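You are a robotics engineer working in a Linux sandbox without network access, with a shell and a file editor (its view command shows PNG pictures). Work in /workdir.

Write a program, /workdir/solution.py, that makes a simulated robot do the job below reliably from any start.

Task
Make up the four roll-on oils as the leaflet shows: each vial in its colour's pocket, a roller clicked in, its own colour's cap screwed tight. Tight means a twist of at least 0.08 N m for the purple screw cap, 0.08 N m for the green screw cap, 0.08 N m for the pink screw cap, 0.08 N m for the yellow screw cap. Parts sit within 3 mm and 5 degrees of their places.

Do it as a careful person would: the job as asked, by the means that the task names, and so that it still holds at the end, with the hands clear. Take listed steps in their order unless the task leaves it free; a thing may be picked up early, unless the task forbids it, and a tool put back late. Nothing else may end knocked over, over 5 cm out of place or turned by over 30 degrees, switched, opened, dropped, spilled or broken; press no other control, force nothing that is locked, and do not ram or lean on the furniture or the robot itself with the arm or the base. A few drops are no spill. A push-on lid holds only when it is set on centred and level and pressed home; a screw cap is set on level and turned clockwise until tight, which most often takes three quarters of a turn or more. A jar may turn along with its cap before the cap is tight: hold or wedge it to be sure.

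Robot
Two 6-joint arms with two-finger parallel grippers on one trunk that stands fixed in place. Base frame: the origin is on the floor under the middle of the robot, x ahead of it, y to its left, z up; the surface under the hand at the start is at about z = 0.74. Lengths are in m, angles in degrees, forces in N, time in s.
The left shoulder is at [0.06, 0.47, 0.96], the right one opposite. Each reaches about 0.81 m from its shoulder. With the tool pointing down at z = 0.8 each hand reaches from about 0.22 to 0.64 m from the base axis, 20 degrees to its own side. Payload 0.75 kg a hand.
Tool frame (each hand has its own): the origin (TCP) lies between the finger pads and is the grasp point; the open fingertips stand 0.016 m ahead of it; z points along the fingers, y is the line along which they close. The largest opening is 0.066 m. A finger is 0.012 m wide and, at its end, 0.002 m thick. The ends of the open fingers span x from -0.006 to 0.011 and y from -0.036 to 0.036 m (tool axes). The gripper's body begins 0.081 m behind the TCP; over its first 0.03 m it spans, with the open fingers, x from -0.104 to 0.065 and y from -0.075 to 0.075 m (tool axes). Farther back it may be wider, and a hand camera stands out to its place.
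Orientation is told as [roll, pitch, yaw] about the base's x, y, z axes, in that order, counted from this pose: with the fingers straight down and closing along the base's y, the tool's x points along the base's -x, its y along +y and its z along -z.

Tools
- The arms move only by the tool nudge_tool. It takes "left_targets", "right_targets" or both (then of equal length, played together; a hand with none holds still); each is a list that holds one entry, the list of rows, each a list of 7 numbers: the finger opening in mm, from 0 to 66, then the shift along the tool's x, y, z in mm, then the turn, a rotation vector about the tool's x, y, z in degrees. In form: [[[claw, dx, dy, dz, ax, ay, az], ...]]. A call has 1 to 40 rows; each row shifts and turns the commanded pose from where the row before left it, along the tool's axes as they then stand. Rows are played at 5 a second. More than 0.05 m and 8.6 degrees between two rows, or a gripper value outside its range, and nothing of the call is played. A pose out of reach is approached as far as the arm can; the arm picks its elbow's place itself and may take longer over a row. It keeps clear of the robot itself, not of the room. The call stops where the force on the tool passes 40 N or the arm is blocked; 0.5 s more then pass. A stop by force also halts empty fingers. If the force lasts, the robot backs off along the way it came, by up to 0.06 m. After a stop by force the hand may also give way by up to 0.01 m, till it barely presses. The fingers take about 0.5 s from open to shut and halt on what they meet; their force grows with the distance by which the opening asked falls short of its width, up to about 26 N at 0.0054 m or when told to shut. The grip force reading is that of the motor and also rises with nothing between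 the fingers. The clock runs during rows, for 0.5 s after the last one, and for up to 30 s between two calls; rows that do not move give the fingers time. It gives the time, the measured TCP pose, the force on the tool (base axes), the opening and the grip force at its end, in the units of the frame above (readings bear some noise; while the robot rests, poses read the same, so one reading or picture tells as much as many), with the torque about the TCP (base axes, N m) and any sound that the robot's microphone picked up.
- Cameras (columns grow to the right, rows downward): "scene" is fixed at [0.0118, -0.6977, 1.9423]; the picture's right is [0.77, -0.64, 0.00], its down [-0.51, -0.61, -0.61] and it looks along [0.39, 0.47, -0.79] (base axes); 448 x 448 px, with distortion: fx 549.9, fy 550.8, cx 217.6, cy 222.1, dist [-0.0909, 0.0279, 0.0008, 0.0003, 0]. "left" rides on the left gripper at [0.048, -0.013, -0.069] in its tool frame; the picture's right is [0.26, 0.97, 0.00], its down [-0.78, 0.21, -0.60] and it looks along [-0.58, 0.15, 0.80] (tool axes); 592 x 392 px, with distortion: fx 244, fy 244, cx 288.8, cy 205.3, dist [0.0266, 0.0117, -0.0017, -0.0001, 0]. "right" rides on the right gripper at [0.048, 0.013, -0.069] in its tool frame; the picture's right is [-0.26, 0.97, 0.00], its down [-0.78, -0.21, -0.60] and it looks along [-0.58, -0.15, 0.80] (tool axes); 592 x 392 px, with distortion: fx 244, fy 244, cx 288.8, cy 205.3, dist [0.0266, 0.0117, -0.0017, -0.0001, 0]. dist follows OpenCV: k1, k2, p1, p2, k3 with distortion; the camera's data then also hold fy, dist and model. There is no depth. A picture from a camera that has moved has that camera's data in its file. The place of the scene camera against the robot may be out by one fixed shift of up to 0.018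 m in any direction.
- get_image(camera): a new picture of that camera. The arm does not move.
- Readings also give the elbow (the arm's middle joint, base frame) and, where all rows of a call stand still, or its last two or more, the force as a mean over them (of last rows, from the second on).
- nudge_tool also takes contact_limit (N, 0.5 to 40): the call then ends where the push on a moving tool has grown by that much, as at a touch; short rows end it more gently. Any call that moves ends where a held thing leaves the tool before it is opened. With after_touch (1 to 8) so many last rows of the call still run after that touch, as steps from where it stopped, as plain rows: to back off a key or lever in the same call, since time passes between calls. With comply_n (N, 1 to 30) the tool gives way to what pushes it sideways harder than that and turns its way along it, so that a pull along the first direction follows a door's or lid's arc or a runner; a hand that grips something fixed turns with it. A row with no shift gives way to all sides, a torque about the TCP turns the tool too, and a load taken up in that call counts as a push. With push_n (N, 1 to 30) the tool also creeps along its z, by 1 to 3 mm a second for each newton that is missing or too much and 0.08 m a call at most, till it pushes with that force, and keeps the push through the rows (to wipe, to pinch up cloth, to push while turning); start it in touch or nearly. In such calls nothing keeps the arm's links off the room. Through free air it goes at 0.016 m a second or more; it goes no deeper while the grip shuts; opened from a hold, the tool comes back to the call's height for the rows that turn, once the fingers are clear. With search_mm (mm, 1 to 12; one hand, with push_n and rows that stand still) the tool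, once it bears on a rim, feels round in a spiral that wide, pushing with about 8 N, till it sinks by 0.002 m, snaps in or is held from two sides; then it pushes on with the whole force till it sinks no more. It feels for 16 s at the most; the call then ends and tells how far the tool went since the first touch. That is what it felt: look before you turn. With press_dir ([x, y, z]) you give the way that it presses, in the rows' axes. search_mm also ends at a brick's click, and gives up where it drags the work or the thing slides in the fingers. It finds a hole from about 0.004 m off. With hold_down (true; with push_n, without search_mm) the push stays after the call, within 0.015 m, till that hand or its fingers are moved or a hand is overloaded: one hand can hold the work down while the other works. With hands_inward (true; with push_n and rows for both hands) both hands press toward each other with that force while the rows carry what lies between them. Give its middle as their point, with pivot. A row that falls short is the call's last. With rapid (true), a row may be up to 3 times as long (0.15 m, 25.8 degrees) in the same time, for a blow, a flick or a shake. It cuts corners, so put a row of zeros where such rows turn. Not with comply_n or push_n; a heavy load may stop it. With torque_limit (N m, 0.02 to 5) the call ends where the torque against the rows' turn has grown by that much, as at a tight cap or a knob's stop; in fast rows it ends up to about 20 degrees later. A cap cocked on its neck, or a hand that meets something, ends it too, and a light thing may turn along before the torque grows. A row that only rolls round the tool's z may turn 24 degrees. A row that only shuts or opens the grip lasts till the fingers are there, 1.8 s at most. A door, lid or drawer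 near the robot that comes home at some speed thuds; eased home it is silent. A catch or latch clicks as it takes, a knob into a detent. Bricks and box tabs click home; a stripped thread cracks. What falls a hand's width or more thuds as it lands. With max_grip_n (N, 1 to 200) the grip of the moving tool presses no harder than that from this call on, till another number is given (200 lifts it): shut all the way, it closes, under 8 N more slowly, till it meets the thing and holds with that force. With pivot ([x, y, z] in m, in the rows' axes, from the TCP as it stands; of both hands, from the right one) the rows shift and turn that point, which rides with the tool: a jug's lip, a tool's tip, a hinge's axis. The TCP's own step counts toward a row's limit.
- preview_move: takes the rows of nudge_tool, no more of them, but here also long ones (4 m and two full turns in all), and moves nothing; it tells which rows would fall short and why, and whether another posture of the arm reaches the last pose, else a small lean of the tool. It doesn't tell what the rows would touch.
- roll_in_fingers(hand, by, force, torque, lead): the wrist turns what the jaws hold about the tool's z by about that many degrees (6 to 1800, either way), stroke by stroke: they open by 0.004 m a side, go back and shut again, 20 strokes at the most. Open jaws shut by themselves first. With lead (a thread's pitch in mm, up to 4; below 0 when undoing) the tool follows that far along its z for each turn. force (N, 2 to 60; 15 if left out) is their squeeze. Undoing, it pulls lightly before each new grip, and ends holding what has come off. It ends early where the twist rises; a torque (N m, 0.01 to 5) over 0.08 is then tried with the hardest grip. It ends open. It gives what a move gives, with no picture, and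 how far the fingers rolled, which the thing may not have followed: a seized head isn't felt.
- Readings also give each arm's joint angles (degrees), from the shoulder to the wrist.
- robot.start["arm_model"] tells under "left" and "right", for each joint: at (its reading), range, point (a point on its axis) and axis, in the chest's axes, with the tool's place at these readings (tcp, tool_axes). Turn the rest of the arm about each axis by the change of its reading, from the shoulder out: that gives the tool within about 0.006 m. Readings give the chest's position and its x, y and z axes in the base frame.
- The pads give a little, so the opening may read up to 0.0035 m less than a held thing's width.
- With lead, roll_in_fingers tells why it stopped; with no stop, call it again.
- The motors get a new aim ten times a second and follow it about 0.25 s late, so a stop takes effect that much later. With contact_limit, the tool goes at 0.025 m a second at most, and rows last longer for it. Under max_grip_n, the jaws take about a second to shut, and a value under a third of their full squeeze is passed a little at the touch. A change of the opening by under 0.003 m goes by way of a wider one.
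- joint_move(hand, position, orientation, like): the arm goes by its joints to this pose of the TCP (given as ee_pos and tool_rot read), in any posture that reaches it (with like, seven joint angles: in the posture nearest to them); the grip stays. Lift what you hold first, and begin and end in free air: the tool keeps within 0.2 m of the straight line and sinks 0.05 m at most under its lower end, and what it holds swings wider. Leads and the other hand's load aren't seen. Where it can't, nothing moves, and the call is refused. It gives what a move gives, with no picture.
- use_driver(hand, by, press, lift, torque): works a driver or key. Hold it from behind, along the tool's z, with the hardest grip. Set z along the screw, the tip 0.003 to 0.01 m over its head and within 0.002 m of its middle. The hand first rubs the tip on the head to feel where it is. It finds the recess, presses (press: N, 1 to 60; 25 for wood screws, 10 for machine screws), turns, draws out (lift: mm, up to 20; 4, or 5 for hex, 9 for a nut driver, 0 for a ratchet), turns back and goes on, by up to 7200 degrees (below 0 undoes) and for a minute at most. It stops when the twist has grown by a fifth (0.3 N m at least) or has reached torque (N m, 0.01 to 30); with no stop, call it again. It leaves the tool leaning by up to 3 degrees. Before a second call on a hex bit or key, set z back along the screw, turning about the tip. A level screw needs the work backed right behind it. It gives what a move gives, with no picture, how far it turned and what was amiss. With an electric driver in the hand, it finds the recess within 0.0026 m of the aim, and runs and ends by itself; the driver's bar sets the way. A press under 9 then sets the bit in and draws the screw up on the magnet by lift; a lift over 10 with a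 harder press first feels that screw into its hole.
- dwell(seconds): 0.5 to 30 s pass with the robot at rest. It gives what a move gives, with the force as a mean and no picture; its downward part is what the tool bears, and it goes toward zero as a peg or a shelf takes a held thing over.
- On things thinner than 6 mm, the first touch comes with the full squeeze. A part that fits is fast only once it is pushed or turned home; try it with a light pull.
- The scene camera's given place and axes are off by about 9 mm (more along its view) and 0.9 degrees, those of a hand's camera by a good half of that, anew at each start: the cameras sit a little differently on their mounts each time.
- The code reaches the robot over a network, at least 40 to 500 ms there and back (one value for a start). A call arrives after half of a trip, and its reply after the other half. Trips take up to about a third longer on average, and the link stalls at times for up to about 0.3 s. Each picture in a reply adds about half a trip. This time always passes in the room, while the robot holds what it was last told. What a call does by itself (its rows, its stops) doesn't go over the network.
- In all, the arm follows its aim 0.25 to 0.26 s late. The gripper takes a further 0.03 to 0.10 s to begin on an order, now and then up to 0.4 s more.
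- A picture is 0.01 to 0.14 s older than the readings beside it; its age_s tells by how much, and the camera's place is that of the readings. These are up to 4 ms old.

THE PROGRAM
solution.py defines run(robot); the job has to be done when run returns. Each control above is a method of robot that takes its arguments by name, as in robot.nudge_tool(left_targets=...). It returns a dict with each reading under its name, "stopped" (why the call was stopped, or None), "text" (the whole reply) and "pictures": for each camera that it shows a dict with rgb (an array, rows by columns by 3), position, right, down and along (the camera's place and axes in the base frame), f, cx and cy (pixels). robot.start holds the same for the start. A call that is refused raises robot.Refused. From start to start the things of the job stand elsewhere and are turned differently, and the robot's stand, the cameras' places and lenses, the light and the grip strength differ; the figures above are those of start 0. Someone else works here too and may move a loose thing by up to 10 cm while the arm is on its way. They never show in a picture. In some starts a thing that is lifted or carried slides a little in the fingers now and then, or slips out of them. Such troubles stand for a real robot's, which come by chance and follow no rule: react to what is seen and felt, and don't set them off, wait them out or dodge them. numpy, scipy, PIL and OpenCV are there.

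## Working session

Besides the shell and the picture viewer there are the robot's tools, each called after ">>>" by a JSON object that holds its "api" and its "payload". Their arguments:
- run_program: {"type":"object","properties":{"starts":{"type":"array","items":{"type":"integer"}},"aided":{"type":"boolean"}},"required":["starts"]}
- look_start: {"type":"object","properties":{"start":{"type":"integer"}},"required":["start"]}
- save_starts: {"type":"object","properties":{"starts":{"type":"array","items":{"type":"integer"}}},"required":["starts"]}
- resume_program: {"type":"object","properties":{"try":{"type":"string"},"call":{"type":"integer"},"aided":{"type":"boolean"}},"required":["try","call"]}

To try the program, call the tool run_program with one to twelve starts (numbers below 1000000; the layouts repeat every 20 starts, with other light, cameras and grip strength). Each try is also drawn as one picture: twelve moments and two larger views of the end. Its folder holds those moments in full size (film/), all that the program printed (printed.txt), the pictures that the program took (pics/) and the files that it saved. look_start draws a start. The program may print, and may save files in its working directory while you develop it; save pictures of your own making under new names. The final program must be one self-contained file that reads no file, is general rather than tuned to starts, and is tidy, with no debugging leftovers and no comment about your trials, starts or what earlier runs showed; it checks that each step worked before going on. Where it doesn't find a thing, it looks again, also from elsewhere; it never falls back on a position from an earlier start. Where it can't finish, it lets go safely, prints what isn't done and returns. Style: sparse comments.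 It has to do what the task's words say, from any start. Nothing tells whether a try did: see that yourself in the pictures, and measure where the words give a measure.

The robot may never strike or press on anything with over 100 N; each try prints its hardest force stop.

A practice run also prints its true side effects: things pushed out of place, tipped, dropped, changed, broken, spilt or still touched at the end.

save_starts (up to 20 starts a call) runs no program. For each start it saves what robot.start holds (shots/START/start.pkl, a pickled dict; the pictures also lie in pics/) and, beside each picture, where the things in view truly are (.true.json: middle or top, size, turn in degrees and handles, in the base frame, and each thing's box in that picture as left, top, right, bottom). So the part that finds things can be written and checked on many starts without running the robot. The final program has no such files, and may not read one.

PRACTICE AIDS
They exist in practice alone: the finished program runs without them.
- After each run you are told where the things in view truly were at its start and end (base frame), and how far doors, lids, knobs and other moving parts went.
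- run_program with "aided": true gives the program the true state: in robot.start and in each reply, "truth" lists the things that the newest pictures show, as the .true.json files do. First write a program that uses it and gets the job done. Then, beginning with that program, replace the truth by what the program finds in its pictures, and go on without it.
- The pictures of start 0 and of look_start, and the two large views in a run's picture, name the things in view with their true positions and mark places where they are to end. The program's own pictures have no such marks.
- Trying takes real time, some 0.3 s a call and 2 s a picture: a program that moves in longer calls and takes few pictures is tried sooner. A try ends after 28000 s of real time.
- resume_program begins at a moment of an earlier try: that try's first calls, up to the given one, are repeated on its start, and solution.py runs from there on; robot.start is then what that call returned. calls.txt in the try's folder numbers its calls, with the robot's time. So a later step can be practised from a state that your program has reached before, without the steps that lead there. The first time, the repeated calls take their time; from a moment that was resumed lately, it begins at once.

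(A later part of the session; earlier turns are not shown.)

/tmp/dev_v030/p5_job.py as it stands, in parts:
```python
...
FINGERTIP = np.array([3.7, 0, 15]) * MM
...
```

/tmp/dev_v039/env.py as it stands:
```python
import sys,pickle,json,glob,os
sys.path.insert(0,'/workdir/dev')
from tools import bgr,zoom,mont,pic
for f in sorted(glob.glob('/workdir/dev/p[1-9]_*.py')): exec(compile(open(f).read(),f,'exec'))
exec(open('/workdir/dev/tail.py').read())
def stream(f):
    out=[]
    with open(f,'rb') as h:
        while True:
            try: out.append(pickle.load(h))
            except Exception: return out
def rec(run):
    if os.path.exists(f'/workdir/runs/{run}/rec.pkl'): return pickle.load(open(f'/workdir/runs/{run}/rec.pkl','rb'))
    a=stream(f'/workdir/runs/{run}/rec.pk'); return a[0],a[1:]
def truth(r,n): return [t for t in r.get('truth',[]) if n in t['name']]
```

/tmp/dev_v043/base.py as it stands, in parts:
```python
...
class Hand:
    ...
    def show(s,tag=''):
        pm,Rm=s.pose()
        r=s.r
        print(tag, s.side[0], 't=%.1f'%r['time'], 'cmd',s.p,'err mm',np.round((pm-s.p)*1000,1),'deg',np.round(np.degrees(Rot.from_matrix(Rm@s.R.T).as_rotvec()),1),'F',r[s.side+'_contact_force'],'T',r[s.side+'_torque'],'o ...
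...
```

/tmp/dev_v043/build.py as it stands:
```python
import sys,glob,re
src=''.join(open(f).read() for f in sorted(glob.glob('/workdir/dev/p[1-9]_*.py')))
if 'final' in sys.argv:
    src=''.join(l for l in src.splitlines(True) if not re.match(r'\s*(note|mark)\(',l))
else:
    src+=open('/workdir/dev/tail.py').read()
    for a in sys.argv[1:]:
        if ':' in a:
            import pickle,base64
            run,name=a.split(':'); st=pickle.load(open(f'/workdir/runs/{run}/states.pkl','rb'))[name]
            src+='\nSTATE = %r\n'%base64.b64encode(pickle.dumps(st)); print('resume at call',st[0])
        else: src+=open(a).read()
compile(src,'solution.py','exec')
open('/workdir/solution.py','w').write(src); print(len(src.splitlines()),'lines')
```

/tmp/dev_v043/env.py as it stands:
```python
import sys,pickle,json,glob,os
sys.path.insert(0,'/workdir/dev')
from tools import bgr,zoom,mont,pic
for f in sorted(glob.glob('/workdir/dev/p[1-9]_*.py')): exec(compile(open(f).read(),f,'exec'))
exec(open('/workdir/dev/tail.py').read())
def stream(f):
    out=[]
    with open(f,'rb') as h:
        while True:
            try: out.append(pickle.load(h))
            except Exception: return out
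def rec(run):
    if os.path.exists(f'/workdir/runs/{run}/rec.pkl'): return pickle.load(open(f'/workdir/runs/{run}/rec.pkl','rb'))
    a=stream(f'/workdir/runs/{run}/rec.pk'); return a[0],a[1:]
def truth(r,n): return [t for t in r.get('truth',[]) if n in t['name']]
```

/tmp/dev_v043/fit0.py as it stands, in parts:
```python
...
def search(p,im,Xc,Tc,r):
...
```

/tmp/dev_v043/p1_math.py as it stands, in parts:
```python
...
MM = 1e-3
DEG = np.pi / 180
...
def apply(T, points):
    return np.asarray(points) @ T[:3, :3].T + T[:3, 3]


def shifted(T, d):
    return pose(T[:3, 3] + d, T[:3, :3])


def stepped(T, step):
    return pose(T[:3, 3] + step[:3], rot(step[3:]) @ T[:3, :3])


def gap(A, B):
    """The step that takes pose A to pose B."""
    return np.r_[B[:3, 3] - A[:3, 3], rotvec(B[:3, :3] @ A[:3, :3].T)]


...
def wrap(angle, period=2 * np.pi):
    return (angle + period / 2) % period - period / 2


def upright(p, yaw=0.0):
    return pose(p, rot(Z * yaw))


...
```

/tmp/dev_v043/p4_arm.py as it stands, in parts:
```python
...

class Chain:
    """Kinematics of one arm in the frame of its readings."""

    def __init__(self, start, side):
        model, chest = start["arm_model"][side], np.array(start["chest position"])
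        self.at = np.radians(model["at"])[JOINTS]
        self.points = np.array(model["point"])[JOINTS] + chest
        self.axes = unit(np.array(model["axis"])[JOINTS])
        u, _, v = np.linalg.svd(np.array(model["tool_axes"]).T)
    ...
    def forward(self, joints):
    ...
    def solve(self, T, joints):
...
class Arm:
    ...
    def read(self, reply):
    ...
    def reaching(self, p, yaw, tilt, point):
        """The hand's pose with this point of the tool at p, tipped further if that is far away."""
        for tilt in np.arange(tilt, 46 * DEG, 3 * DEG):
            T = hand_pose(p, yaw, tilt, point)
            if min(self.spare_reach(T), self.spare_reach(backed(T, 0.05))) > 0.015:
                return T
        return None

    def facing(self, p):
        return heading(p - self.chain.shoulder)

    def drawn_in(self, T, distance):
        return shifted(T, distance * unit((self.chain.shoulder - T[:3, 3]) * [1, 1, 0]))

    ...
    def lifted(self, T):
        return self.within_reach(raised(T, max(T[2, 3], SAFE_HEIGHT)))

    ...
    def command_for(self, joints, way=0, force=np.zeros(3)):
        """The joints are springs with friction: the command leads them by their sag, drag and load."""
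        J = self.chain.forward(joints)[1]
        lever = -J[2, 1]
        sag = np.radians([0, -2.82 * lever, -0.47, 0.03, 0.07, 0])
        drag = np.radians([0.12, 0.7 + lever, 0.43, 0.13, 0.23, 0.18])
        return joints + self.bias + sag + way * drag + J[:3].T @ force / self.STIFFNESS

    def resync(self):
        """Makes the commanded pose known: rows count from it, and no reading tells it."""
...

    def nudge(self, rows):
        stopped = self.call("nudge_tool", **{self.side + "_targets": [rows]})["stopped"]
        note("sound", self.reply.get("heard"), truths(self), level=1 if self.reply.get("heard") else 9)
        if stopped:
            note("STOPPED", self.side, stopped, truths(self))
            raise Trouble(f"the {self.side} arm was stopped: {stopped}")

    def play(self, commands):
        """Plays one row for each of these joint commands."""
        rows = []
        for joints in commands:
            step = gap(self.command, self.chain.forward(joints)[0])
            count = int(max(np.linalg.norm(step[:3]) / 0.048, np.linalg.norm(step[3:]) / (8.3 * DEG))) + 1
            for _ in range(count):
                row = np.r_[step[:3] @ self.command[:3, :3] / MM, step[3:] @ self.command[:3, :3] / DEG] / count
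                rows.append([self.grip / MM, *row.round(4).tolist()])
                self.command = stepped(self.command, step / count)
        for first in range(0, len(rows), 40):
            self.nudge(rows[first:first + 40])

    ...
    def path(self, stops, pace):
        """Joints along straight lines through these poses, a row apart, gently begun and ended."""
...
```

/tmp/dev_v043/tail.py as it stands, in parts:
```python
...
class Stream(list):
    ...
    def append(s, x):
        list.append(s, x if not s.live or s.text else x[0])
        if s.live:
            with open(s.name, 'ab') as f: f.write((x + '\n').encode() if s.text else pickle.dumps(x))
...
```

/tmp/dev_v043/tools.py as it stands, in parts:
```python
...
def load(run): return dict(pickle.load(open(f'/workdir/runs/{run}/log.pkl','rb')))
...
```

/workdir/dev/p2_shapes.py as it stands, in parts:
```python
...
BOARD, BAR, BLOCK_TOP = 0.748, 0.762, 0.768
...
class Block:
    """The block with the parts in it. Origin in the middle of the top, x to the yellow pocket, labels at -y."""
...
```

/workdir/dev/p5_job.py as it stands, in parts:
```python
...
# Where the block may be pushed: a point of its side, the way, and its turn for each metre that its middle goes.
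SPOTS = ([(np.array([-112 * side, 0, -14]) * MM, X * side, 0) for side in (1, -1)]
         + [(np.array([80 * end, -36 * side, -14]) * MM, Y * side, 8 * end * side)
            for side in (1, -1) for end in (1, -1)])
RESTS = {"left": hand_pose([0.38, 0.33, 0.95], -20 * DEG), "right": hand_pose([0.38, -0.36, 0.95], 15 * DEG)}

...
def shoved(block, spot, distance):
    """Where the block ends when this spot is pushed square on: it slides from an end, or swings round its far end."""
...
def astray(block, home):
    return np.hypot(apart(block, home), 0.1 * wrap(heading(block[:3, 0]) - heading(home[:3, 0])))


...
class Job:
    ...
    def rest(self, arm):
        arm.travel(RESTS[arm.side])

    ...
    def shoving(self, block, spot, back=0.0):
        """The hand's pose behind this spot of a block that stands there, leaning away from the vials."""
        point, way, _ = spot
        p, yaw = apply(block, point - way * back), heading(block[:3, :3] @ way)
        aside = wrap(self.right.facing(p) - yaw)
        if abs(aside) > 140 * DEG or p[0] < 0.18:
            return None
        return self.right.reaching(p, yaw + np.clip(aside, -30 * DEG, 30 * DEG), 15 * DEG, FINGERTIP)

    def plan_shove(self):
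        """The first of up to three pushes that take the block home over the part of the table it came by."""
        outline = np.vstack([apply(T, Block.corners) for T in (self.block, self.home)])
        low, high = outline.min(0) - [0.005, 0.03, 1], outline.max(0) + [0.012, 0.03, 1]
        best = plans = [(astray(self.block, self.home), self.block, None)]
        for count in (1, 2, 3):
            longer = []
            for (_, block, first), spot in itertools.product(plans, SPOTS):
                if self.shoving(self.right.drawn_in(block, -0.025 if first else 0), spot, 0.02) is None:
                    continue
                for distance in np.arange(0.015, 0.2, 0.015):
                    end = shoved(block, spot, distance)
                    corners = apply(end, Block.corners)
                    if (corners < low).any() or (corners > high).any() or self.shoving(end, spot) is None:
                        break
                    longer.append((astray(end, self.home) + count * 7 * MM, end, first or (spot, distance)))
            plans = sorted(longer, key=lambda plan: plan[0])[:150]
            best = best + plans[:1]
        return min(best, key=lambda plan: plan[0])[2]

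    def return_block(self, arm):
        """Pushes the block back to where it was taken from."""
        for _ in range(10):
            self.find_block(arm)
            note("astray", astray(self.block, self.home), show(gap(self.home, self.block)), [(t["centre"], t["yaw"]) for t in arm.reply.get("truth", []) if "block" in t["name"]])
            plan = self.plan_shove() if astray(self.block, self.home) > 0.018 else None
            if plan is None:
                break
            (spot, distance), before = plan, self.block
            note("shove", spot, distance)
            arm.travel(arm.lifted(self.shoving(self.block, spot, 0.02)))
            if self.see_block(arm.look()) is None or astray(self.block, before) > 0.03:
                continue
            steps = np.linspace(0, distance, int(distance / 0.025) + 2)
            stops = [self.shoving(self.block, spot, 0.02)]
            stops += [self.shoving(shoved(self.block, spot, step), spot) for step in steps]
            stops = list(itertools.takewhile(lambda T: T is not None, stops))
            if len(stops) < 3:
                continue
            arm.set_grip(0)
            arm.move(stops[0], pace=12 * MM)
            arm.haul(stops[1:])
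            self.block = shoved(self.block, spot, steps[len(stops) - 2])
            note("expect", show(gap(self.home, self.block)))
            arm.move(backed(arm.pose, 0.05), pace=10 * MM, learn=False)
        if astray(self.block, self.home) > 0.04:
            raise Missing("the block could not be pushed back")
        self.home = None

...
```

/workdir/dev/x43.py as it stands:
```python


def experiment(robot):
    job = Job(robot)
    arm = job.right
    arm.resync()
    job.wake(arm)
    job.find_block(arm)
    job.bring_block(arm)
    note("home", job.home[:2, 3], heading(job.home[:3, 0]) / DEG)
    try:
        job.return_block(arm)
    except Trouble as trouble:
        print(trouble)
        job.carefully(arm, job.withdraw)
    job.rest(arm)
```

>>> {"api": "run_program", "payload": {"starts": [160]}}

```text
start 160: the program ran to its end; ended at 31 s after 154 calls; force stops 0; side effects: none; picture: runs/047_start160/film.png
truly, at the start (base frame, m): slate filling block middle [0.577, -0.021, 0.754], turned -112.0 degrees; lavender oil vial middle [0.607, 0.205, 0.784], turned -99.0 degrees; mint oil vial middle [0.542, 0.306, 0.784], turned -99.0 degrees; rose oil vial middle [0.621, 0.294, 0.784], turned -99.0 degrees; lemon oil vial middle [0.528, 0.217, 0.784], turned -99.0 degrees; roller ball middle [0.611, -0.321, 0.764], turned -84.0 degrees; purple screw cap middle [0.542, -0.43, 0.763], turned -84.0 degrees; roller ball middle [0.617, -0.371, 0.764], turned -84.0 degrees; green screw cap middle [0.532, -0.327, 0.763], turned -84.0 degrees; roller ball middle [0.622, -0.421, 0.764], turned -84.0 degrees; pink screw cap middle [0.547, -0.482, 0.763], turned -84.0 degrees; roller ball middle [0.627, -0.471, 0.764],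 turned -84.0 degrees; yellow screw cap middle [0.537, -0.378, 0.763], turned -84.0 degrees; roller board middle [0.569, -0.401, 0.751], turned -84.0 degrees; oil bottle board middle [0.564, 0.257, 0.744], turned -99.0 degrees
truly, at the end (base frame, m): slate filling block middle [0.577, -0.021, 0.754], turned -112.0 degrees; lavender oil vial middle [0.607, 0.205, 0.784], turned -99.0 degrees; mint oil vial middle [0.542, 0.306, 0.784], turned -99.0 degrees; rose oil vial middle [0.621, 0.294, 0.784], turned -99.0 degrees; lemon oil vial middle [0.528, 0.217, 0.784], turned -99.0 degrees; roller ball middle [0.611, -0.321, 0.764], turned -84.0 degrees; purple screw cap middle [0.542, -0.43, 0.763], turned -84.0 degrees; roller ball middle [0.617, -0.371, 0.764], turned -84.0 degrees; green screw cap middle [0.532, -0.327, 0.763], turned -84.0 degrees; roller ball middle [0.622, -0.421, 0.764], turned -84.0 degrees; pink screw cap middle [0.547, -0.482, 0.763], turned -84.0 degrees; roller ball middle [0.627, -0.471, 0.764], turned -84.0 degrees; yellow screw cap middle [0.537, -0.378, 0.763], turned -84.0 degrees; oil bottle board middle [0.564, 0.257, 0.744], turned -99.0 degrees; roller board middle [0.569, -0.401, 0.751], turned -84.0 degrees
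```

```bash
cd /workdir && cut -c1-700 runs/047_start160/notes.txt | grep -v "^\."
```

```text
    5 {'stopped': None, 'text': 'every row is in reach', 'every row is in reach': ''}
    6 {'stopped': None, 'text': "right hand would fall short: row 2 (row 2: the arm would meet the robot's body; short by 0.083 m and 0.0 degrees; no clear posture reaches the last pose from here)", 'right hand would fall short': "row 2 (row 2: the arm would meet the robot's body; short by 0.083 m and 0.0 degrees; no clear posture reaches the last pose from here)"}
    9 limit -0.08 0.756 -65 15 0.25
   14 limit -0.08 0.756 -35 15 0.245
   19 limit -0.08 0.756 -35 0 0.235
   24 limit -0.08 0.756 0 15 0.26
   29 limit -0.08 0.756 0 0 0.205
   34 limit -0.08 0.756 30 15 0.255
   39 limit -0.08 0.756 60 15 0.25
   44 limit -0.08 0.756 60 0 0.245
   49 limit -0.08 0.756 90 15 0.24
   54 limit -0.08 0.756 -90 0 0.24
   59 limit -0.15 0.756 -65 15 0.25
   64 limit -0.15 0.756 -35 15 0.245
   69 limit -0.15 0.756 -35 0 0.235
   74 limit -0.15 0.756 0 15 0.26
   79 limit -0.15 0.756 0 0 0.205
   84 limit -0.15 0.756 30 15 0.255
   89 limit -0.15 0.756 60 15 0.25
   94 limit -0.15 0.756 60 0 0.245
   99 limit -0.15 0.756 90 15 0.24
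  104 limit -0.15 0.756 -90 0 0.24
  109 limit -0.08 0.762 -65 15 0.25
  114 limit -0.08 0.762 -35 15 0.245
  119 limit -0.08 0.762 -35 0 0.235
  124 limit -0.08 0.762 0 15 0.255
  129 limit -0.08 0.762 0 0 0.205
  134 limit -0.08 0.762 30 15 0.25
  139 limit -0.08 0.762 60 15 0.25
  144 limit -0.08 0.762 60 0 0.245
  149 limit -0.08 0.762 90 15 0.24
  154 limit -0.08 0.762 -90 0 0.24
  154 cpu 0.9399 wall 31.11 pictures 0 MB 87
```

```bash
cd /workdir && python3 - <<'E'
p='/workdir/dev/p5_job.py'; s=open(p).read()
a=s.index("SPOTS = (["); b=s.index("RESTS = {")
s=s[:a]+'''SPOTS = [(np.array([112, 0, -14]) * MM, -X, 0)] + [
    (np.array([x, -36, -14]) * MM, Y, bend) for x, bend in ((80, 9), (45, 7.5), (15, 5), (-80, -9))]
'''+s[b:]
s=s.replace('''        aside = wrap(self.right.facing(p) - yaw)
        if abs(aside) > 140 * DEG or p[0] < 0.18:
            return None
        return self.right.reaching(p, yaw + np.clip(aside, -30 * DEG, 30 * DEG), 15 * DEG, FINGERTIP)
''','''        yaw += np.clip(wrap(self.right.facing(p) - yaw), -30 * DEG, 30 * DEG)
        return self.right.reaching(p, yaw, 15 * DEG, FINGERTIP)
''')
s=s.replace('''                if self.shoving(self.right.drawn_in(block, -0.025 if first else 0), spot, 0.02) is None:
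                    continue
''','''                T = self.shoving(self.right.drawn_in(block, -0.025 if first else 0), spot, 0.02)
                if T is None or not (T[0, 3] > 0.26 if first else self.right.gets_to(shifted(T, -X * 6 * MM))):
                    continue
''')
open(p,'w').write(s)
p='/workdir/dev/p4_arm.py'; s=open(p).read()
s=s.replace('''    def nudge(self, rows):''','''    def gets_to(self, T):
        """Asks the robot whether the hand may come down to this pose without meeting the robot itself."""
        joints = self.chain.solve(T, self.joints + self.offsets)
        if joints is None:
            return False
        goal = self.chain.forward(self.command_for(joints - self.offsets))[0]
        stops = [self.command, self.lifted(goal), goal]
        rows = [[0, *row_for(A, gap(A, B))] for A, B in zip(stops, stops[1:])]
        return "short by" not in self.robot.preview_move(**{self.side + "_targets": [rows]})["text"]

    def nudge(self, rows):''')
s=s.replace('''                row = np.r_[step[:3] @ self.command[:3, :3] / MM, step[3:] @ self.command[:3, :3] / DEG] / count
                rows.append([self.grip / MM, *row.round(4).tolist()])
''','''                rows.append([self.grip / MM, *row_for(self.command, step / count)])
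''')
s=s.replace('''class Chain:''','''def row_for(T, step):
    return np.r_[step[:3] @ T[:3, :3] / MM, step[3:] @ T[:3, :3] / DEG].round(4).tolist()


class Chain:''')
open(p,'w').write(s)
p='/workdir/dev/x43.py'; s=open(p).read()
s=s.replace("    arm = job.right\n","    job.left.resync()\n    job.rest(job.left)\n    arm = job.right\n")
open(p,'w').write(s)
E
python3 dev/build.py dev/x43.py
cat > dev/back.py <<'E'
from env import *
import re
for run in sorted(glob.glob('/workdir/runs/'+sys.argv[1])):
    L=open(run+'/notes.txt').read().splitlines()
    S,R=rec(os.path.basename(run)); B=[t for r in [S]+[x[2] for x in R] for t in r.get('truth',[]) if 'block' in t['name']]
    out=[]
    for l in L:
        if ' astray ' in l or ' shove ' in l or ' expect ' in l or 'TROUBLE' in l and out:
            l=re.sub(r'\s+',' ',l); l=re.sub(r' 0\. 0\. 0\.','',l); out.append(l[:110])
    print(os.path.basename(run),'true miss mm',np.round(1000*np.subtract(B[-1]['centre'],B[0]['centre'])[:2]),'deg',B[-1]['yaw']-B[0]['yaw'],'pushes',sum(' expect ' in l for l in out))
    if len(sys.argv)>2: print('\n'.join(out))
E
```

```text
1632 lines
```

>>> {"api": "run_program", "payload": {"starts": [160,161,163,166], "aided": true}}

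```text
start 160: the program ran to its end; ended at 183 s after 108 calls; force stops 0; side effects: none; picture: runs/048_start160/film.png
truly, at the start (base frame, m): slate filling block middle [0.577, -0.021, 0.754], turned -112.0 degrees; lavender oil vial middle [0.607, 0.205, 0.784], turned -99.0 degrees; mint oil vial middle [0.542, 0.306, 0.784], turned -99.0 degrees; rose oil vial middle [0.621, 0.294, 0.784], turned -99.0 degrees; lemon oil vial middle [0.528, 0.217, 0.784], turned -99.0 degrees; roller ball middle [0.611, -0.321, 0.764], turned -84.0 degrees; purple screw cap middle [0.542, -0.43, 0.763], turned -84.0 degrees; roller ball middle [0.617, -0.371, 0.764], turned -84.0 degrees; green screw cap middle [0.532, -0.327, 0.763], turned -84.0 degrees; roller ball middle [0.622, -0.421, 0.764], turned -84.0 degrees; pink screw cap middle [0.547, -0.482, 0.763], turned -84.0 degrees; roller ball middle [0.627, -0.471, 0.764], turned -84.0 degrees; yellow screw cap middle [0.537, -0.378, 0.763], turned -84.0 degrees; roller board middle [0.569, -0.401, 0.751], turned -84.0 degrees; oil bottle board middle [0.564, 0.257, 0.744], turned -99.0 degrees
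truly, at the end (base frame, m): slate filling block middle [0.569, -0.015, 0.754], turned -100.0 degrees; lavender oil vial middle [0.607, 0.205, 0.784], turned -99.0 degrees; mint oil vial middle [0.542, 0.306, 0.784], turned -99.0 degrees; rose oil vial middle [0.621, 0.294, 0.784], turned -99.0 degrees; lemon oil vial middle [0.528, 0.217, 0.784], turned -99.0 degrees; roller ball middle [0.611, -0.321, 0.764], turned -84.0 degrees; purple screw cap middle [0.542, -0.43, 0.763], turned -84.0 degrees; roller ball middle [0.617, -0.371, 0.764], turned -84.0 degrees; green screw cap middle [0.532, -0.327, 0.763], turned -84.0 degrees; roller ball middle [0.622, -0.421, 0.764], turned -84.0 degrees; pink screw cap middle [0.547, -0.482, 0.763], turned -84.0 degrees; roller ball middle [0.627, -0.471, 0.764], turned -84.0 degrees; yellow screw cap middle [0.537, -0.378, 0.763], turned -84.0 degrees; oil bottle board middle [0.564, 0.257, 0.744], turned -99.0 degrees; roller board middle [0.569, -0.401, 0.751], turned -84.0 degrees

start 161: the program ran to its end; ended at 190 s after 109 calls; force stops 0; side effects: none; picture: runs/048_start161/film.png
truly, at the start (base frame, m): slate filling block middle [0.589, -0.055, 0.754], turned -64.0 degrees; lavender oil vial middle [0.628, 0.213, 0.784], turned -89.0 degrees; mint oil vial middle [0.547, 0.302, 0.784], turned -89.0 degrees; rose oil vial middle [0.627, 0.303, 0.784], turned -89.0 degrees; lemon oil vial middle [0.548, 0.212, 0.784], turned -89.0 degrees; roller ball middle [0.616, -0.323, 0.764], turned -101.0 degrees; purple screw cap middle [0.519, -0.407, 0.763], turned -101.0 degrees; roller ball middle [0.607, -0.372, 0.764], turned -101.0 degrees; green screw cap middle [0.538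, -0.305, 0.763], turned -101.0 degrees; roller ball middle [0.598, -0.421, 0.764], turned -101.0 degrees; pink screw cap middle [0.509, -0.458, 0.763], turned -101.0 degrees; roller ball middle [0.588, -0.471, 0.764], turned -101.0 degrees; yellow screw cap middle [0.529, -0.356, 0.763], turned -101.0 degrees; roller board middle [0.553, -0.387, 0.751], turned -101.0 degrees
truly, at the end (base frame, m): slate filling block middle [0.584, -0.038, 0.754], turned -66.0 degrees; lavender oil vial middle [0.628, 0.213, 0.784], turned -89.0 degrees; mint oil vial middle [0.547, 0.302, 0.784], turned -89.0 degrees; rose oil vial middle [0.627, 0.303, 0.784], turned -89.0 degrees; lemon oil vial middle [0.548, 0.212, 0.784], turned -89.0 degrees; roller ball middle [0.616, -0.323, 0.764], turned -101.0 degrees; purple screw cap middle [0.519, -0.407, 0.763], turned -101.0 degrees; roller ball middle [0.607, -0.372, 0.764], turned -101.0 degrees; green screw cap middle [0.538, -0.305, 0.763], turned -101.0 degrees; roller ball middle [0.598, -0.421, 0.764], turned -101.0 degrees; pink screw cap middle [0.509, -0.458, 0.763], turned -101.0 degrees; roller ball middle [0.588, -0.471, 0.764], turned -101.0 degrees; yellow screw cap middle [0.529, -0.356, 0.763], turned -101.0 degrees; roller board middle [0.553, -0.387, 0.751], turned -101.0 degrees; oil bottle board middle [0.577, 0.257, 0.744], turned -89.0 degrees

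start 163: the program ran to its end; ended at 71 s after 40 calls; force stops 0; side effects: none; picture: runs/048_start163/film.png
truly, at the start (base frame, m): slate filling block middle [0.585, -0.021, 0.754], turned -86.0 degrees; lavender oil vial middle [0.624, 0.198, 0.784], turned -92.0 degrees; mint oil vial middle [0.547, 0.291, 0.784], turned -92.0 degrees; rose oil vial middle [0.627, 0.288, 0.784], turned -92.0 degrees; lemon oil vial middle [0.544, 0.201, 0.784], turned -92.0 degrees; roller ball middle [0.609, -0.314, 0.764], turned -90.0 degrees; purple screw cap middle [0.528, -0.414, 0.763], turned -90.0 degrees; roller ball middle [0.608, -0.364, 0.764], turned -90.0 degrees; green screw cap middle [0.529, -0.31, 0.763], turned -90.0 degrees; roller ball middle [0.608, -0.414, 0.764], turned -90.0 degrees; pink screw cap middle [0.528, -0.466, 0.763], turned -90.0 degrees; roller ball middle [0.608, -0.464, 0.764], turned -90.0 degrees; yellow screw cap middle [0.528, -0.362, 0.763], turned -90.0 degrees; oil bottle board middle [0.576, 0.245, 0.744], turned -92.0 degrees; roller board middle [0.558, -0.388, 0.751], turned -90.0 degrees
truly, at the end (base frame, m): slate filling block middle [0.324, -0.074, 0.754], turned -153.0 degrees; lavender oil vial middle [0.624, 0.198, 0.784], turned -92.0 degrees; mint oil vial middle [0.547, 0.291, 0.784], turned -92.0 degrees; rose oil vial middle [0.627, 0.288, 0.784], turned -92.0 degrees; lemon oil vial middle [0.544, 0.201, 0.784], turned -92.0 degrees; roller ball middle [0.609, -0.314, 0.764], turned -90.0 degrees; purple screw cap middle [0.528, -0.414, 0.763], turned -90.0 degrees; roller ball middle [0.608, -0.364, 0.764], turned -90.0 degrees; green screw cap middle [0.529, -0.31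, 0.763], turned -90.0 degrees; roller ball middle [0.608, -0.414, 0.764], turned -90.0 degrees; pink screw cap middle [0.528, -0.466, 0.763], turned -90.0 degrees; roller ball middle [0.608, -0.464, 0.764], turned -90.0 degrees; yellow screw cap middle [0.528, -0.362, 0.763], turned -90.0 degrees; roller board middle [0.558, -0.388, 0.751], turned -90.0 degrees; oil bottle board middle [0.576, 0.245, 0.744], turned -92.0 degrees
the block could not be pushed back

start 166: the program ran to its end; ended at 103 s after 53 calls; force stops 0; side effects: none; picture: runs/048_start166/film.png
truly, at the start (base frame, m): slate filling block middle [0.601, -0.034, 0.754], turned -95.0 degrees; lavender oil vial middle [0.617, 0.193, 0.784], turned -90.0 degrees; mint oil vial middle [0.537, 0.283, 0.784], turned -90.0 degrees; rose oil vial middle [0.617, 0.283, 0.784], turned -90.0 degrees; lemon oil vial middle [0.537, 0.193, 0.784], turned -90.0 degrees; roller ball middle [0.633, -0.322, 0.764], turned -98.0 degrees; purple screw cap middle [0.539, -0.411, 0.763], turned -98.0 degrees; roller ball middle [0.626, -0.372, 0.764], turned -98.0 degrees; green screw cap middle [0.554, -0.308, 0.763], turned -98.0 degrees; roller ball middle [0.619, -0.422, 0.764], turned -98.0 degrees; pink screw cap middle [0.532, -0.463, 0.763], turned -98.0 degrees; roller ball middle [0.612, -0.471, 0.764], turned -98.0 degrees; yellow screw cap middle [0.547, -0.36, 0.763], turned -98.0 degrees; roller board middle [0.573, -0.39, 0.751], turned -98.0 degrees; oil bottle board middle [0.567, 0.238, 0.744], turned -90.0 degrees
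truly, at the end (base frame, m): slate filling block middle [0.329, -0.082, 0.754], turned -155.0 degrees; lavender oil vial middle [0.617, 0.193, 0.784], turned -90.0 degrees; mint oil vial middle [0.537, 0.283, 0.784], turned -90.0 degrees; rose oil vial middle [0.617, 0.283, 0.784], turned -90.0 degrees; lemon oil vial middle [0.537, 0.193, 0.784], turned -90.0 degrees; roller ball middle [0.633, -0.322, 0.764], turned -98.0 degrees; purple screw cap middle [0.539, -0.411, 0.763], turned -98.0 degrees; roller ball middle [0.626, -0.372, 0.764], turned -98.0 degrees; green screw cap middle [0.554, -0.308, 0.763], turned -98.0 degrees; roller ball middle [0.619, -0.422, 0.764], turned -98.0 degrees; pink screw cap middle [0.532, -0.463, 0.763], turned -98.0 degrees; roller ball middle [0.612, -0.471, 0.764], turned -98.0 degrees; yellow screw cap middle [0.547, -0.36, 0.763], turned -98.0 degrees; roller board middle [0.573, -0.39, 0.751], turned -98.0 degrees; oil bottle board middle [0.567, 0.238, 0.744], turned -90.0 degrees
the block could not be pushed back
```

```bash
cd /workdir/dev && python3 back.py '048*' v
```

```text
048_start160 true miss mm [-8.  6.] deg 12.0 pushes 4
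 32 astray 0.2641 [-254.42 -46.29 -30.8 ] [([0.318, -0.073, 0.754], -143.0)]
 37 shove (array([ 0.01, -0.04, -0.01]), array([0., 1., 0.]), 5) 0.03
 45 expect [-232.57 -68.5 -23.45]
 48 astray 0.2441 [-229.14 -75.11 -21.66] [([0.341, -0.099, 0.754], -133.0)]
 53 shove (array([ 0.11, 0. , -0.01]), array([-1., -0., -0.]), 0) 0.135
 65 expect [-133.33 19.65 -22.5 ]
 68 astray 0.1377 [-130.41 26.19 -20.41] [([0.438, 0.003, 0.754], -131.0)]
 72 shove (array([ 0.01, -0.04, -0.01]), array([0., 1., 0.]), 5) 0.135
 84 expect [-17.49 -26.4 15.56]
 87 astray 0.0368 [ -8.36 -31.6 9.7 ] [([0.559, -0.052, 0.754], -101.0)]
 92 shove (array([ 0.11, 0. , -0.01]), array([-1., -0., -0.]), 0) 0.03
 100 expect [-1.59 -2.63 9.52]
 103 astray 0.01915 [ 2.93 4.19 10.57] [([0.569, -0.015, 0.754], -100.0)]
048_start161 true miss mm [-5. 17.] deg -2.0 pushes 4
 34 astray 0.2962 [-253.94 -10.58 -87.16] [([0.33, -0.071, 0.754], -151.0)]
 39 shove (array([ 0.01, -0.04, -0.01]), array([0., 1., 0.]), 5) 0.045
 47 expect [-230.1 -46.8 -75.38]
 50 astray 0.2586 [-224.68 -51.96 -67.1 ] [([0.358, -0.109, 0.754], -131.0)]
 55 shove (array([ 0.11, 0. , -0.01]), array([-1., -0., -0.]), 0) 0.12
 66 expect [-143.01 37.41 -67.51]
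 69 astray 0.1876 [-140.75 43.73 -66.51] [([0.441, -0.013, 0.754], -130.0)]
 73 shove (array([ 0.01, -0.04, -0.01]), array([0., 1., 0.]), 5) 0.075
 82 expect [-82.48 7.71 -46.7 ]
 85 astray 0.1042 [-76.97 11.79 -39.66] [([0.504, -0.044, 0.754], -103.0)]
 90 shove (array([ 0.04, -0.04, -0.01]), array([0., 1., 0.]), 7.5) 0.105
 101 expect [ 0.09 14.96 -5.9 ]
 104 astray 0.01834 [ 4.34 17.36 -2.31] [([0.584, -0.038, 0.754], -66.0)]
048_start163 true miss mm [-261.  -53.] deg -67.0 pushes 0
 33 astray 0.2844 [-253.44 -53.54 -67.3 ] [([0.324, -0.074, 0.754], -153.0)]
048_start166 true miss mm [-272.  -48.] deg -60.0 pushes 0
 45 astray 0.2852 [-259.41 -47.16 -62.37] [([0.329, -0.082, 0.754], -155.0)]
```

```bash
cd /workdir && python3 - <<'E'
p='/workdir/dev/p5_job.py'; s=open(p).read()
s=s.replace('''SPOTS = [(np.array([112, 0, -14]) * MM, -X, 0)] + [
    (np.array([x, -36, -14]) * MM, Y, bend) for x, bend in ((80, 9), (45, 7.5), (15, 5), (-80, -9))]''','''SPOTS = [(np.array([117, 0, -14]) * MM, -X, 0)] + [
    (np.array([x, -41, -14]) * MM, Y, bend) for x, bend in ((80, 9.3), (45, 8), (15, 5.5), (-45, -8), (-80, -9.3))]''')
a=s.index("    def plan_shove"); b=s.index("    def return_block")
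s=s[:a]+'''    def plan_shove(self):
        """The first of up to four pushes that take the block home, clear of what stands beside and behind there."""
        outline = np.vstack([apply(T, Block.corners) for T in (self.block, self.home)])
        low, high = outline.min(0) - 0.03, outline.max(0) + [0.012, 0.03, 1]
        best = plans = [(astray(self.block, self.home), self.block, None)]
        for count in range(1, 5):
            longer = []
            for (_, block, first), spot in itertools.product(plans, SPOTS):
                T = self.shoving(self.right.drawn_in(block, -0.02 if first else 0), spot, 0.015)
                if T is None or not (T[0, 3] > 0.26 if first else self.right.gets_to(shifted(T, -X * 6 * MM))):
                    continue
                for distance in np.arange(0.015, 0.16, 0.015):
                    end = shoved(block, spot, distance)
                    corners = apply(end, Block.corners)
                    corners = corners[corners[:, 0] > self.home[0, 3] - 0.16]
                    if (corners < low).any() or (corners > high).any() or self.shoving(end, spot) is None:
                        break
                    longer.append((astray(end, self.home) + count * 6 * MM, end, first or (spot, distance)))
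            plans = sorted(longer, key=lambda plan: plan[0])[:80]
            best = best + plans[:1]
        return min(best, key=lambda plan: plan[0])[2]

'''+s[b:]
s=s.replace("spot, 0.02)","spot, 0.015)")
open(p,'w').write(s)
E
cat > dev/m1.py <<'E'
from env import *
import time
from multiprocessing import Pool
S=pickle.load(open('/workdir/shots/1000/start.pkl','rb'))
class R: start=S
homes=[(.577,-.021,-112),(.589,-.055,-64),(.548,-.01,-68),(.585,-.022,-86),(.615,-.093,-89),(.544,-.045,-67),(.601,-.034,-95),(.598,-.066,-88),(.572,-.056,-82),(.553,-.09,-80),(.543,-.093,-100),(.596,-.03,-78),(.559,-.044,-107),(.562,-.074,-84),(.598,-.068,-113),(.557,-.039,-93),(.59,-.123,-87),(.547,-.06,-87),(.575,-.081,-90),(.614,-.112,-106)]
nows=[(.317,-.073,-142),(.328,-.071,-151),(.332,-.076,-143),(.323,-.073,-155),(.319,-.072,-150),(.332,-.077,-144),(.328,-.083,-154),(.339,-.084,-155),(.334,-.07,-156),(.328,-.077,-157),(.332,-.066,-160),(.333,-.081,-153)]*2
U=lambda h: upright([h[0],h[1],BLOCK_TOP],h[2]*DEG)
def one(i):
    job=Job(R); rng=np.random.default_rng(i); h,n=homes[i%20],nows[i%20]
    lim=.25+rng.normal()*.008; job.right.gets_to=lambda T: T[0,3]>lim
    off=np.r_[.008+rng.normal()*.005,rng.normal()*.008,0]
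    job.home,job.block=shifted(U(h),off-X*.008),shifted(U(n),off); out=[]; t=time.time(); ext=[]
    for k in range(12):
        plan=job.plan_shove() if astray(job.block,job.home)>.018 else None
        if plan is None: break
        spot,d=plan; out.append('%s:%d'%([i for i,s in enumerate(SPOTS) if s is spot][0],round(d*1000)))
        real=(spot[0],spot[1],spot[2]+rng.normal()*(1.4 if abs(spot[2])<6 and spot[2] else .6))
        job.block=stepped(shoved(job.block,real,d+rng.normal()*.003),np.r_[rng.normal(size=2)*(.002+.03*d),0,0,0,rng.normal()*DEG])
        ext.append(apply(shifted(job.block,-off),Block.corners))
    ext=np.vstack(ext+[apply(U(n),Block.corners)]); far=ext[ext[:,0]>.46]; g=show(gap(job.home,job.block))
    return astray(job.block,job.home),len(out),'%s %s miss %s ymin %.3f ymax %.3f over %.3f %.0fs'%(h,' '.join(out),g[[0,1,5]].round(),far[:,1].min(initial=0),far[:,1].max(initial=0),ext[:,0].max()-apply(U(h),Block.corners)[:,0].max(),time.time()-t)
if __name__=='__main__':
    res=Pool(2).map(one,range(int(sys.argv[1])))
    a=np.array([r[0] for r in res])*1000; print('astray',np.percentile(a,[50,90,97,100]).round(),'pushes',np.mean([r[1] for r in res]),max(r[1] for r in res))
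    for r in sorted(res,reverse=True)[:8]: print('%.0f'%(1000*r[0]),r[2])
    import re
    for k,f in (('ymin',min),('ymax',max),('over',max)): print(k,f(float(re.search(k+r' (\S+)',r[2])[1]) for r in res))
E
cd dev && OMP_NUM_THREADS=1 python3 m1.py 80
```

```text
astray [11. 17. 25. 33.] pushes 4.3375 8
33 (0.562, -0.074, -84) 3:105 0:90 0:30 3:135 miss [  7. -11. -17.] ymin -0.202 ymax 0.074 over 0.009 4s
27 (0.575, -0.081, -90) 3:105 0:150 3:105 miss [-3. 15. 13.] ymin -0.183 ymax 0.062 over 0.013 3s
27 (0.596, -0.03, -78) 2:90 0:150 3:135 miss [-18.  18.   5.] ymin -0.129 ymax 0.112 over -0.017 5s
22 (0.577, -0.021, -112) 3:105 4:60 0:135 0:15 1:45 1:30 0:60 miss [  6. -15.  -9.] ymin -0.201 ymax 0.079 over 0.011 9s
21 (0.59, -0.123, -87) 2:105 3:135 5:150 1:60 miss [14. 14. -5.] ymin -0.225 ymax 0.015 over 0.004 3s
19 (0.598, -0.066, -88) 3:120 0:135 0:30 1:90 1:60 0:30 miss [15. -2. -6.] ymin -0.210 ymax 0.046 over 0.012 4s
18 (0.548, -0.01, -68) 2:75 0:120 2:150 miss [-15.   8.   2.] ymin -0.118 ymax 0.115 over -0.020 5s
18 (0.585, -0.022, -86) 3:105 0:120 0:60 0:15 1:150 miss [ 14. -10.  -3.] ymin -0.144 ymax 0.092 over -0.000 7s
ymin -0.284
ymax 0.117
over 0.013
```

```bash
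cd /workdir && sed -i 's/self.home\[0, 3\] - 0.16\]/self.home[0, 3] - 0.19]/' dev/p5_job.py && cd dev && python3 - <<'E'
from env import *
S,R=rec('048_start160'); print({t['name']:t['size'] for r in [S]+[x[2] for x in R] for t in r.get('truth',[]) if 'board' in t['name']})
E
OMP_NUM_THREADS=1 python3 m1.py 120; cd ..; python3 dev/build.py
```

```text
{'roller board': [0.22, 0.17, 0.022], 'oil bottle board': [0.22, 0.17, 0.008]}
astray [11. 21. 29. 44.] pushes 4.4 8
44 (0.598, -0.066, -88) 3:90 0:105 3:150 5:90 miss [ 1. 43.  5.] ymin -0.153 ymax 0.093 over 0.003 6s
35 (0.598, -0.066, -88) 1:120 0:120 3:150 5:45 miss [16. 31.  4.] ymin -0.161 ymax 0.080 over 0.016 4s
34 (0.615, -0.093, -89) 3:135 0:45 3:150 5:90 miss [ 9. 32.  4.] ymin -0.190 ymax 0.054 over 0.008 4s
30 (0.575, -0.081, -90) 3:75 0:135 3:135 miss [ 5.  8. 16.] ymin -0.191 ymax 0.058 over 0.027 4s
29 (0.547, -0.06, -87) 2:60 0:90 3:150 5:30 miss [10. 21.  9.] ymin -0.164 ymax 0.079 over 0.019 4s
27 (0.596, -0.03, -78) 2:90 0:150 3:135 miss [-18.  18.   5.] ymin -0.129 ymax 0.112 over -0.017 5s
26 (0.562, -0.074, -84) 3:30 3:60 0:135 3:120 1:30 miss [ 15.  -6. -12.] ymin -0.196 ymax 0.081 over 0.011 4s
25 (0.589, -0.055, -64) 3:45 0:120 3:75 1:150 0:15 miss [  5.   1. -14.] ymin -0.192 ymax 0.096 over -0.020 10s
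ymin -0.284
ymax 0.117
over 0.027
1615 lines
```

>>> {"api": "run_program", "payload": {"starts": [180,183,186,196], "aided": true}}

```text
start 180: the program ran to its end; ended at 1405 s after 687 calls; force stops 0; side effects: none; picture: runs/049_start180/film.png
truly, at the start (base frame, m): slate filling block middle [0.577, -0.021, 0.754], turned -112.0 degrees; lavender oil vial middle [0.607, 0.205, 0.784], turned -99.0 degrees; mint oil vial middle [0.542, 0.306, 0.784], turned -99.0 degrees; rose oil vial middle [0.621, 0.294, 0.784], turned -99.0 degrees; lemon oil vial middle [0.528, 0.217, 0.784], turned -99.0 degrees; roller ball middle [0.611, -0.321, 0.764], turned -84.0 degrees; purple screw cap middle [0.542, -0.43, 0.763], turned -84.0 degrees; roller ball middle [0.617, -0.371, 0.764], turned -84.0 degrees; green screw cap middle [0.532, -0.327, 0.763], turned -84.0 degrees; roller ball middle [0.622, -0.421, 0.764], turned -84.0 degrees; pink screw cap middle [0.547, -0.482, 0.763], turned -84.0 degrees; roller ball middle [0.627, -0.471, 0.764], turned -84.0 degrees; yellow screw cap middle [0.537, -0.378, 0.763], turned -84.0 degrees; roller board middle [0.569, -0.401, 0.751], turned -84.0 degrees; oil bottle board middle [0.564, 0.257, 0.744], turned -99.0 degrees
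truly, at the end (base frame, m): slate filling block middle [0.56, -0.025, 0.754], turned -106.0 degrees; lavender oil vial middle [0.589, 0.051, 0.788], turned -106.0 degrees; mint oil vial middle [0.575, -0.001, 0.788], turned -106.0 degrees; rose oil vial middle [0.56, -0.053, 0.788], turned -106.0 degrees; lemon oil vial middle [0.546, -0.105, 0.788], turned -106.0 degrees; roller ball middle [0.546, -0.105, 0.827], turned -4.0 degrees; purple screw cap middle [0.589, 0.051, 0.828], turned 6.0 degrees; roller ball middle [0.589, 0.051, 0.827], turned -5.0 degrees; green screw cap middle [0.575, -0.001, 0.828], turned -4.0 degrees; roller ball middle [0.575, -0.001, 0.827], turned 3.0 degrees; pink screw cap middle [0.56, -0.053, 0.828], turned 12.0 degrees; yellow screw cap middle [0.546, -0.105, 0.828], turned 1.0 degrees; oil bottle board middle [0.564, 0.257, 0.744], turned -99.0 degrees; roller board middle [0.57, -0.401, 0.751], turned -84.0 degrees
the cap is no longer where it was

start 183: the program ran to its end; ended at 1224 s after 716 calls; force stops 0; side effects: none; picture: runs/049_start183/film.png
truly, at the start (base frame, m): slate filling block middle [0.585, -0.022, 0.754], turned -86.0 degrees; lavender oil vial middle [0.624, 0.198, 0.784], turned -92.0 degrees; mint oil vial middle [0.548, 0.291, 0.784], turned -92.0 degrees; rose oil vial middle [0.628, 0.288, 0.784], turned -92.0 degrees; lemon oil vial middle [0.544, 0.201, 0.784], turned -92.0 degrees; roller ball middle [0.608, -0.314, 0.764], turned -90.0 degrees; purple screw cap middle [0.528, -0.414, 0.763], turned -90.0 degrees; roller ball middle [0.608, -0.364, 0.764], turned -90.0 degrees; green screw cap middle [0.528, -0.31, 0.763], turned -90.0 degrees; roller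 ball middle [0.608, -0.414, 0.764], turned -90.0 degrees; pink screw cap middle [0.528, -0.466, 0.763], turned -90.0 degrees; roller ball middle [0.608, -0.464, 0.764], turned -90.0 degrees; yellow screw cap middle [0.528, -0.362, 0.763], turned -90.0 degrees; roller board middle [0.558, -0.389, 0.751], turned -90.0 degrees; oil bottle board middle [0.576, 0.245, 0.744], turned -92.0 degrees
truly, at the end (base frame, m): slate filling block middle [0.584, -0.025, 0.754], turned -83.0 degrees; lavender oil vial middle [0.581, 0.057, 0.788], turned -83.0 degrees; mint oil vial middle [0.588, 0.003, 0.788], turned -83.0 degrees; rose oil vial middle [0.595, -0.05, 0.788], turned -83.0 degrees; lemon oil vial middle [0.602, -0.103, 0.788], turned -83.0 degrees; roller ball middle [0.602, -0.103, 0.827], turned 27.0 degrees; purple screw cap middle [0.581, 0.057, 0.828], turned 24.0 degrees; roller ball middle [0.595, -0.05, 0.827], turned 27.0 degrees; green screw cap middle [0.588, 0.003, 0.828], turned 19.0 degrees; roller ball middle [0.588, 0.003, 0.827], turned 29.0 degrees; pink screw cap middle [0.595, -0.05, 0.828], turned 40.0 degrees; roller ball middle [0.581, 0.057, 0.827], turned 31.0 degrees; yellow screw cap middle [0.602, -0.103, 0.828], turned 38.0 degrees; roller board middle [0.559, -0.388, 0.751], turned -90.0 degrees; oil bottle board middle [0.576, 0.245, 0.744], turned -92.0 degrees

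start 186: the program ran to its end; ended at 1305 s after 706 calls; force stops 2, the hardest at 40 N; side effects: none; picture: runs/049_start186/film.png
truly, at the start (base frame, m): slate filling block middle [0.601, -0.034, 0.754], turned -95.0 degrees; lavender oil vial middle [0.617, 0.193, 0.784], turned -90.0 degrees; mint oil vial middle [0.537, 0.283, 0.784], turned -90.0 degrees; rose oil vial middle [0.617, 0.283, 0.784], turned -90.0 degrees; lemon oil vial middle [0.537, 0.193, 0.784], turned -90.0 degrees; roller ball middle [0.633, -0.322, 0.764], turned -98.0 degrees; purple screw cap middle [0.539, -0.411, 0.763], turned -98.0 degrees; roller ball middle [0.626, -0.372, 0.764], turned -98.0 degrees; green screw cap middle [0.554, -0.308, 0.763], turned -98.0 degrees; roller ball middle [0.619, -0.422, 0.764], turned -98.0 degrees; pink screw cap middle [0.532, -0.463, 0.763], turned -98.0 degrees; roller ball middle [0.612, -0.471, 0.764], turned -98.0 degrees; yellow screw cap middle [0.547, -0.36, 0.763], turned -98.0 degrees; roller board middle [0.573, -0.39, 0.751], turned -98.0 degrees; oil bottle board middle [0.567, 0.238, 0.744], turned -90.0 degrees
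truly, at the end (base frame, m): slate filling block middle [0.515, -0.031, 0.754], turned -85.0 degrees; lavender oil vial middle [0.515, 0.051, 0.788], turned -85.0 degrees; mint oil vial middle [0.52, -0.004, 0.788], turned -85.0 degrees; rose oil vial middle [0.525, -0.057, 0.788], turned -85.0 degrees; lemon oil vial middle [0.53, -0.11, 0.788], turned -85.0 degrees; roller ball middle [0.53, -0.11, 0.827], turned 9.0 degrees; purple screw cap middle [0.515, 0.051, 0.828], turned 12.0 degrees; roller ball middle [0.525, -0.057, 0.827], turned 12.0 degrees; green screw cap middle [0.52, -0.004, 0.828], turned 7.0 degrees; roller ball middle [0.52, -0.004, 0.827], turned 13.0 degrees; pink screw cap middle [0.525, -0.057, 0.828], turned 18.0 degrees; roller ball middle [0.515, 0.051, 0.827], turned 12.0 degrees; yellow screw cap middle [0.53, -0.11, 0.828], turned 13.0 degrees; roller board middle [0.573, -0.389, 0.751], turned -98.0 degrees; oil bottle board middle [0.567, 0.238, 0.744], turned -90.0 degrees
the right arm was stopped: stopped in row 4 (right hand): the force on the tool passed its limit at 40 N (the readings are from after the stop); the commanded pose is now the measured one
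the right arm was stopped: stopped in row 5 (right hand): the force on the tool passed its limit at 40 N (the readings are from after the stop); the commanded pose is now the measured one

start 196: the program ran to its end; ended at 1490 s after 721 calls; force stops 0; side effects: none; picture: runs/049_start196/film.png
truly, at the start (base frame, m): slate filling block middle [0.59, -0.123, 0.754], turned -87.0 degrees; lavender oil vial middle [0.618, 0.192, 0.784], turned -94.0 degrees; mint oil vial middle [0.545, 0.287, 0.784], turned -94.0 degrees; rose oil vial middle [0.625, 0.282, 0.784], turned -94.0 degrees; roller ball middle [0.617, -0.311, 0.764], turned -90.0 degrees; purple screw cap middle [0.538, -0.412, 0.763], turned -90.0 degrees; roller ball middle [0.617, -0.361, 0.764], turned -90.0 degrees; green screw cap middle [0.537, -0.308, 0.763], turned -90.0 degrees; roller ball middle [0.618, -0.411, 0.764], turned -90.0 degrees; pink screw cap middle [0.538, -0.464, 0.763], turned -90.0 degrees; roller ball middle [0.618, -0.461, 0.764], turned -90.0 degrees; yellow screw cap middle [0.537, -0.36, 0.763], turned -90.0 degrees; roller board middle [0.568, -0.386, 0.751], turned -90.0 degrees
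truly, at the end (base frame, m): slate filling block middle [0.579, -0.121, 0.754], turned -88.0 degrees; lavender oil vial middle [0.584, -0.039, 0.788], turned -88.0 degrees; mint oil vial middle [0.585, -0.093, 0.788], turned -88.0 degrees; rose oil vial middle [0.587, -0.147, 0.788], turned -88.0 degrees; lemon oil vial middle [0.589, -0.201, 0.788], turned -88.0 degrees; roller ball middle [0.589, -0.201, 0.827], turned 14.0 degrees; purple screw cap middle [0.584, -0.039, 0.828], turned 16.0 degrees; roller ball middle [0.587, -0.147, 0.827], turned 15.0 degrees; green screw cap middle [0.585, -0.093, 0.828], turned 4.0 degrees; roller ball middle [0.585, -0.093, 0.827], turned 17.0 degrees; pink screw cap middle [0.587, -0.147, 0.828], turned 18.0 degrees; roller ball middle [0.584, -0.039, 0.827], turned 19.0 degrees; yellow screw cap middle [0.589, -0.201, 0.828], turned 15.0 degrees; roller board middle [0.567, -0.385, 0.751], turned -90.0 degrees; oil bottle board middle [0.572, 0.24, 0.744], turned -94.0 degrees
```

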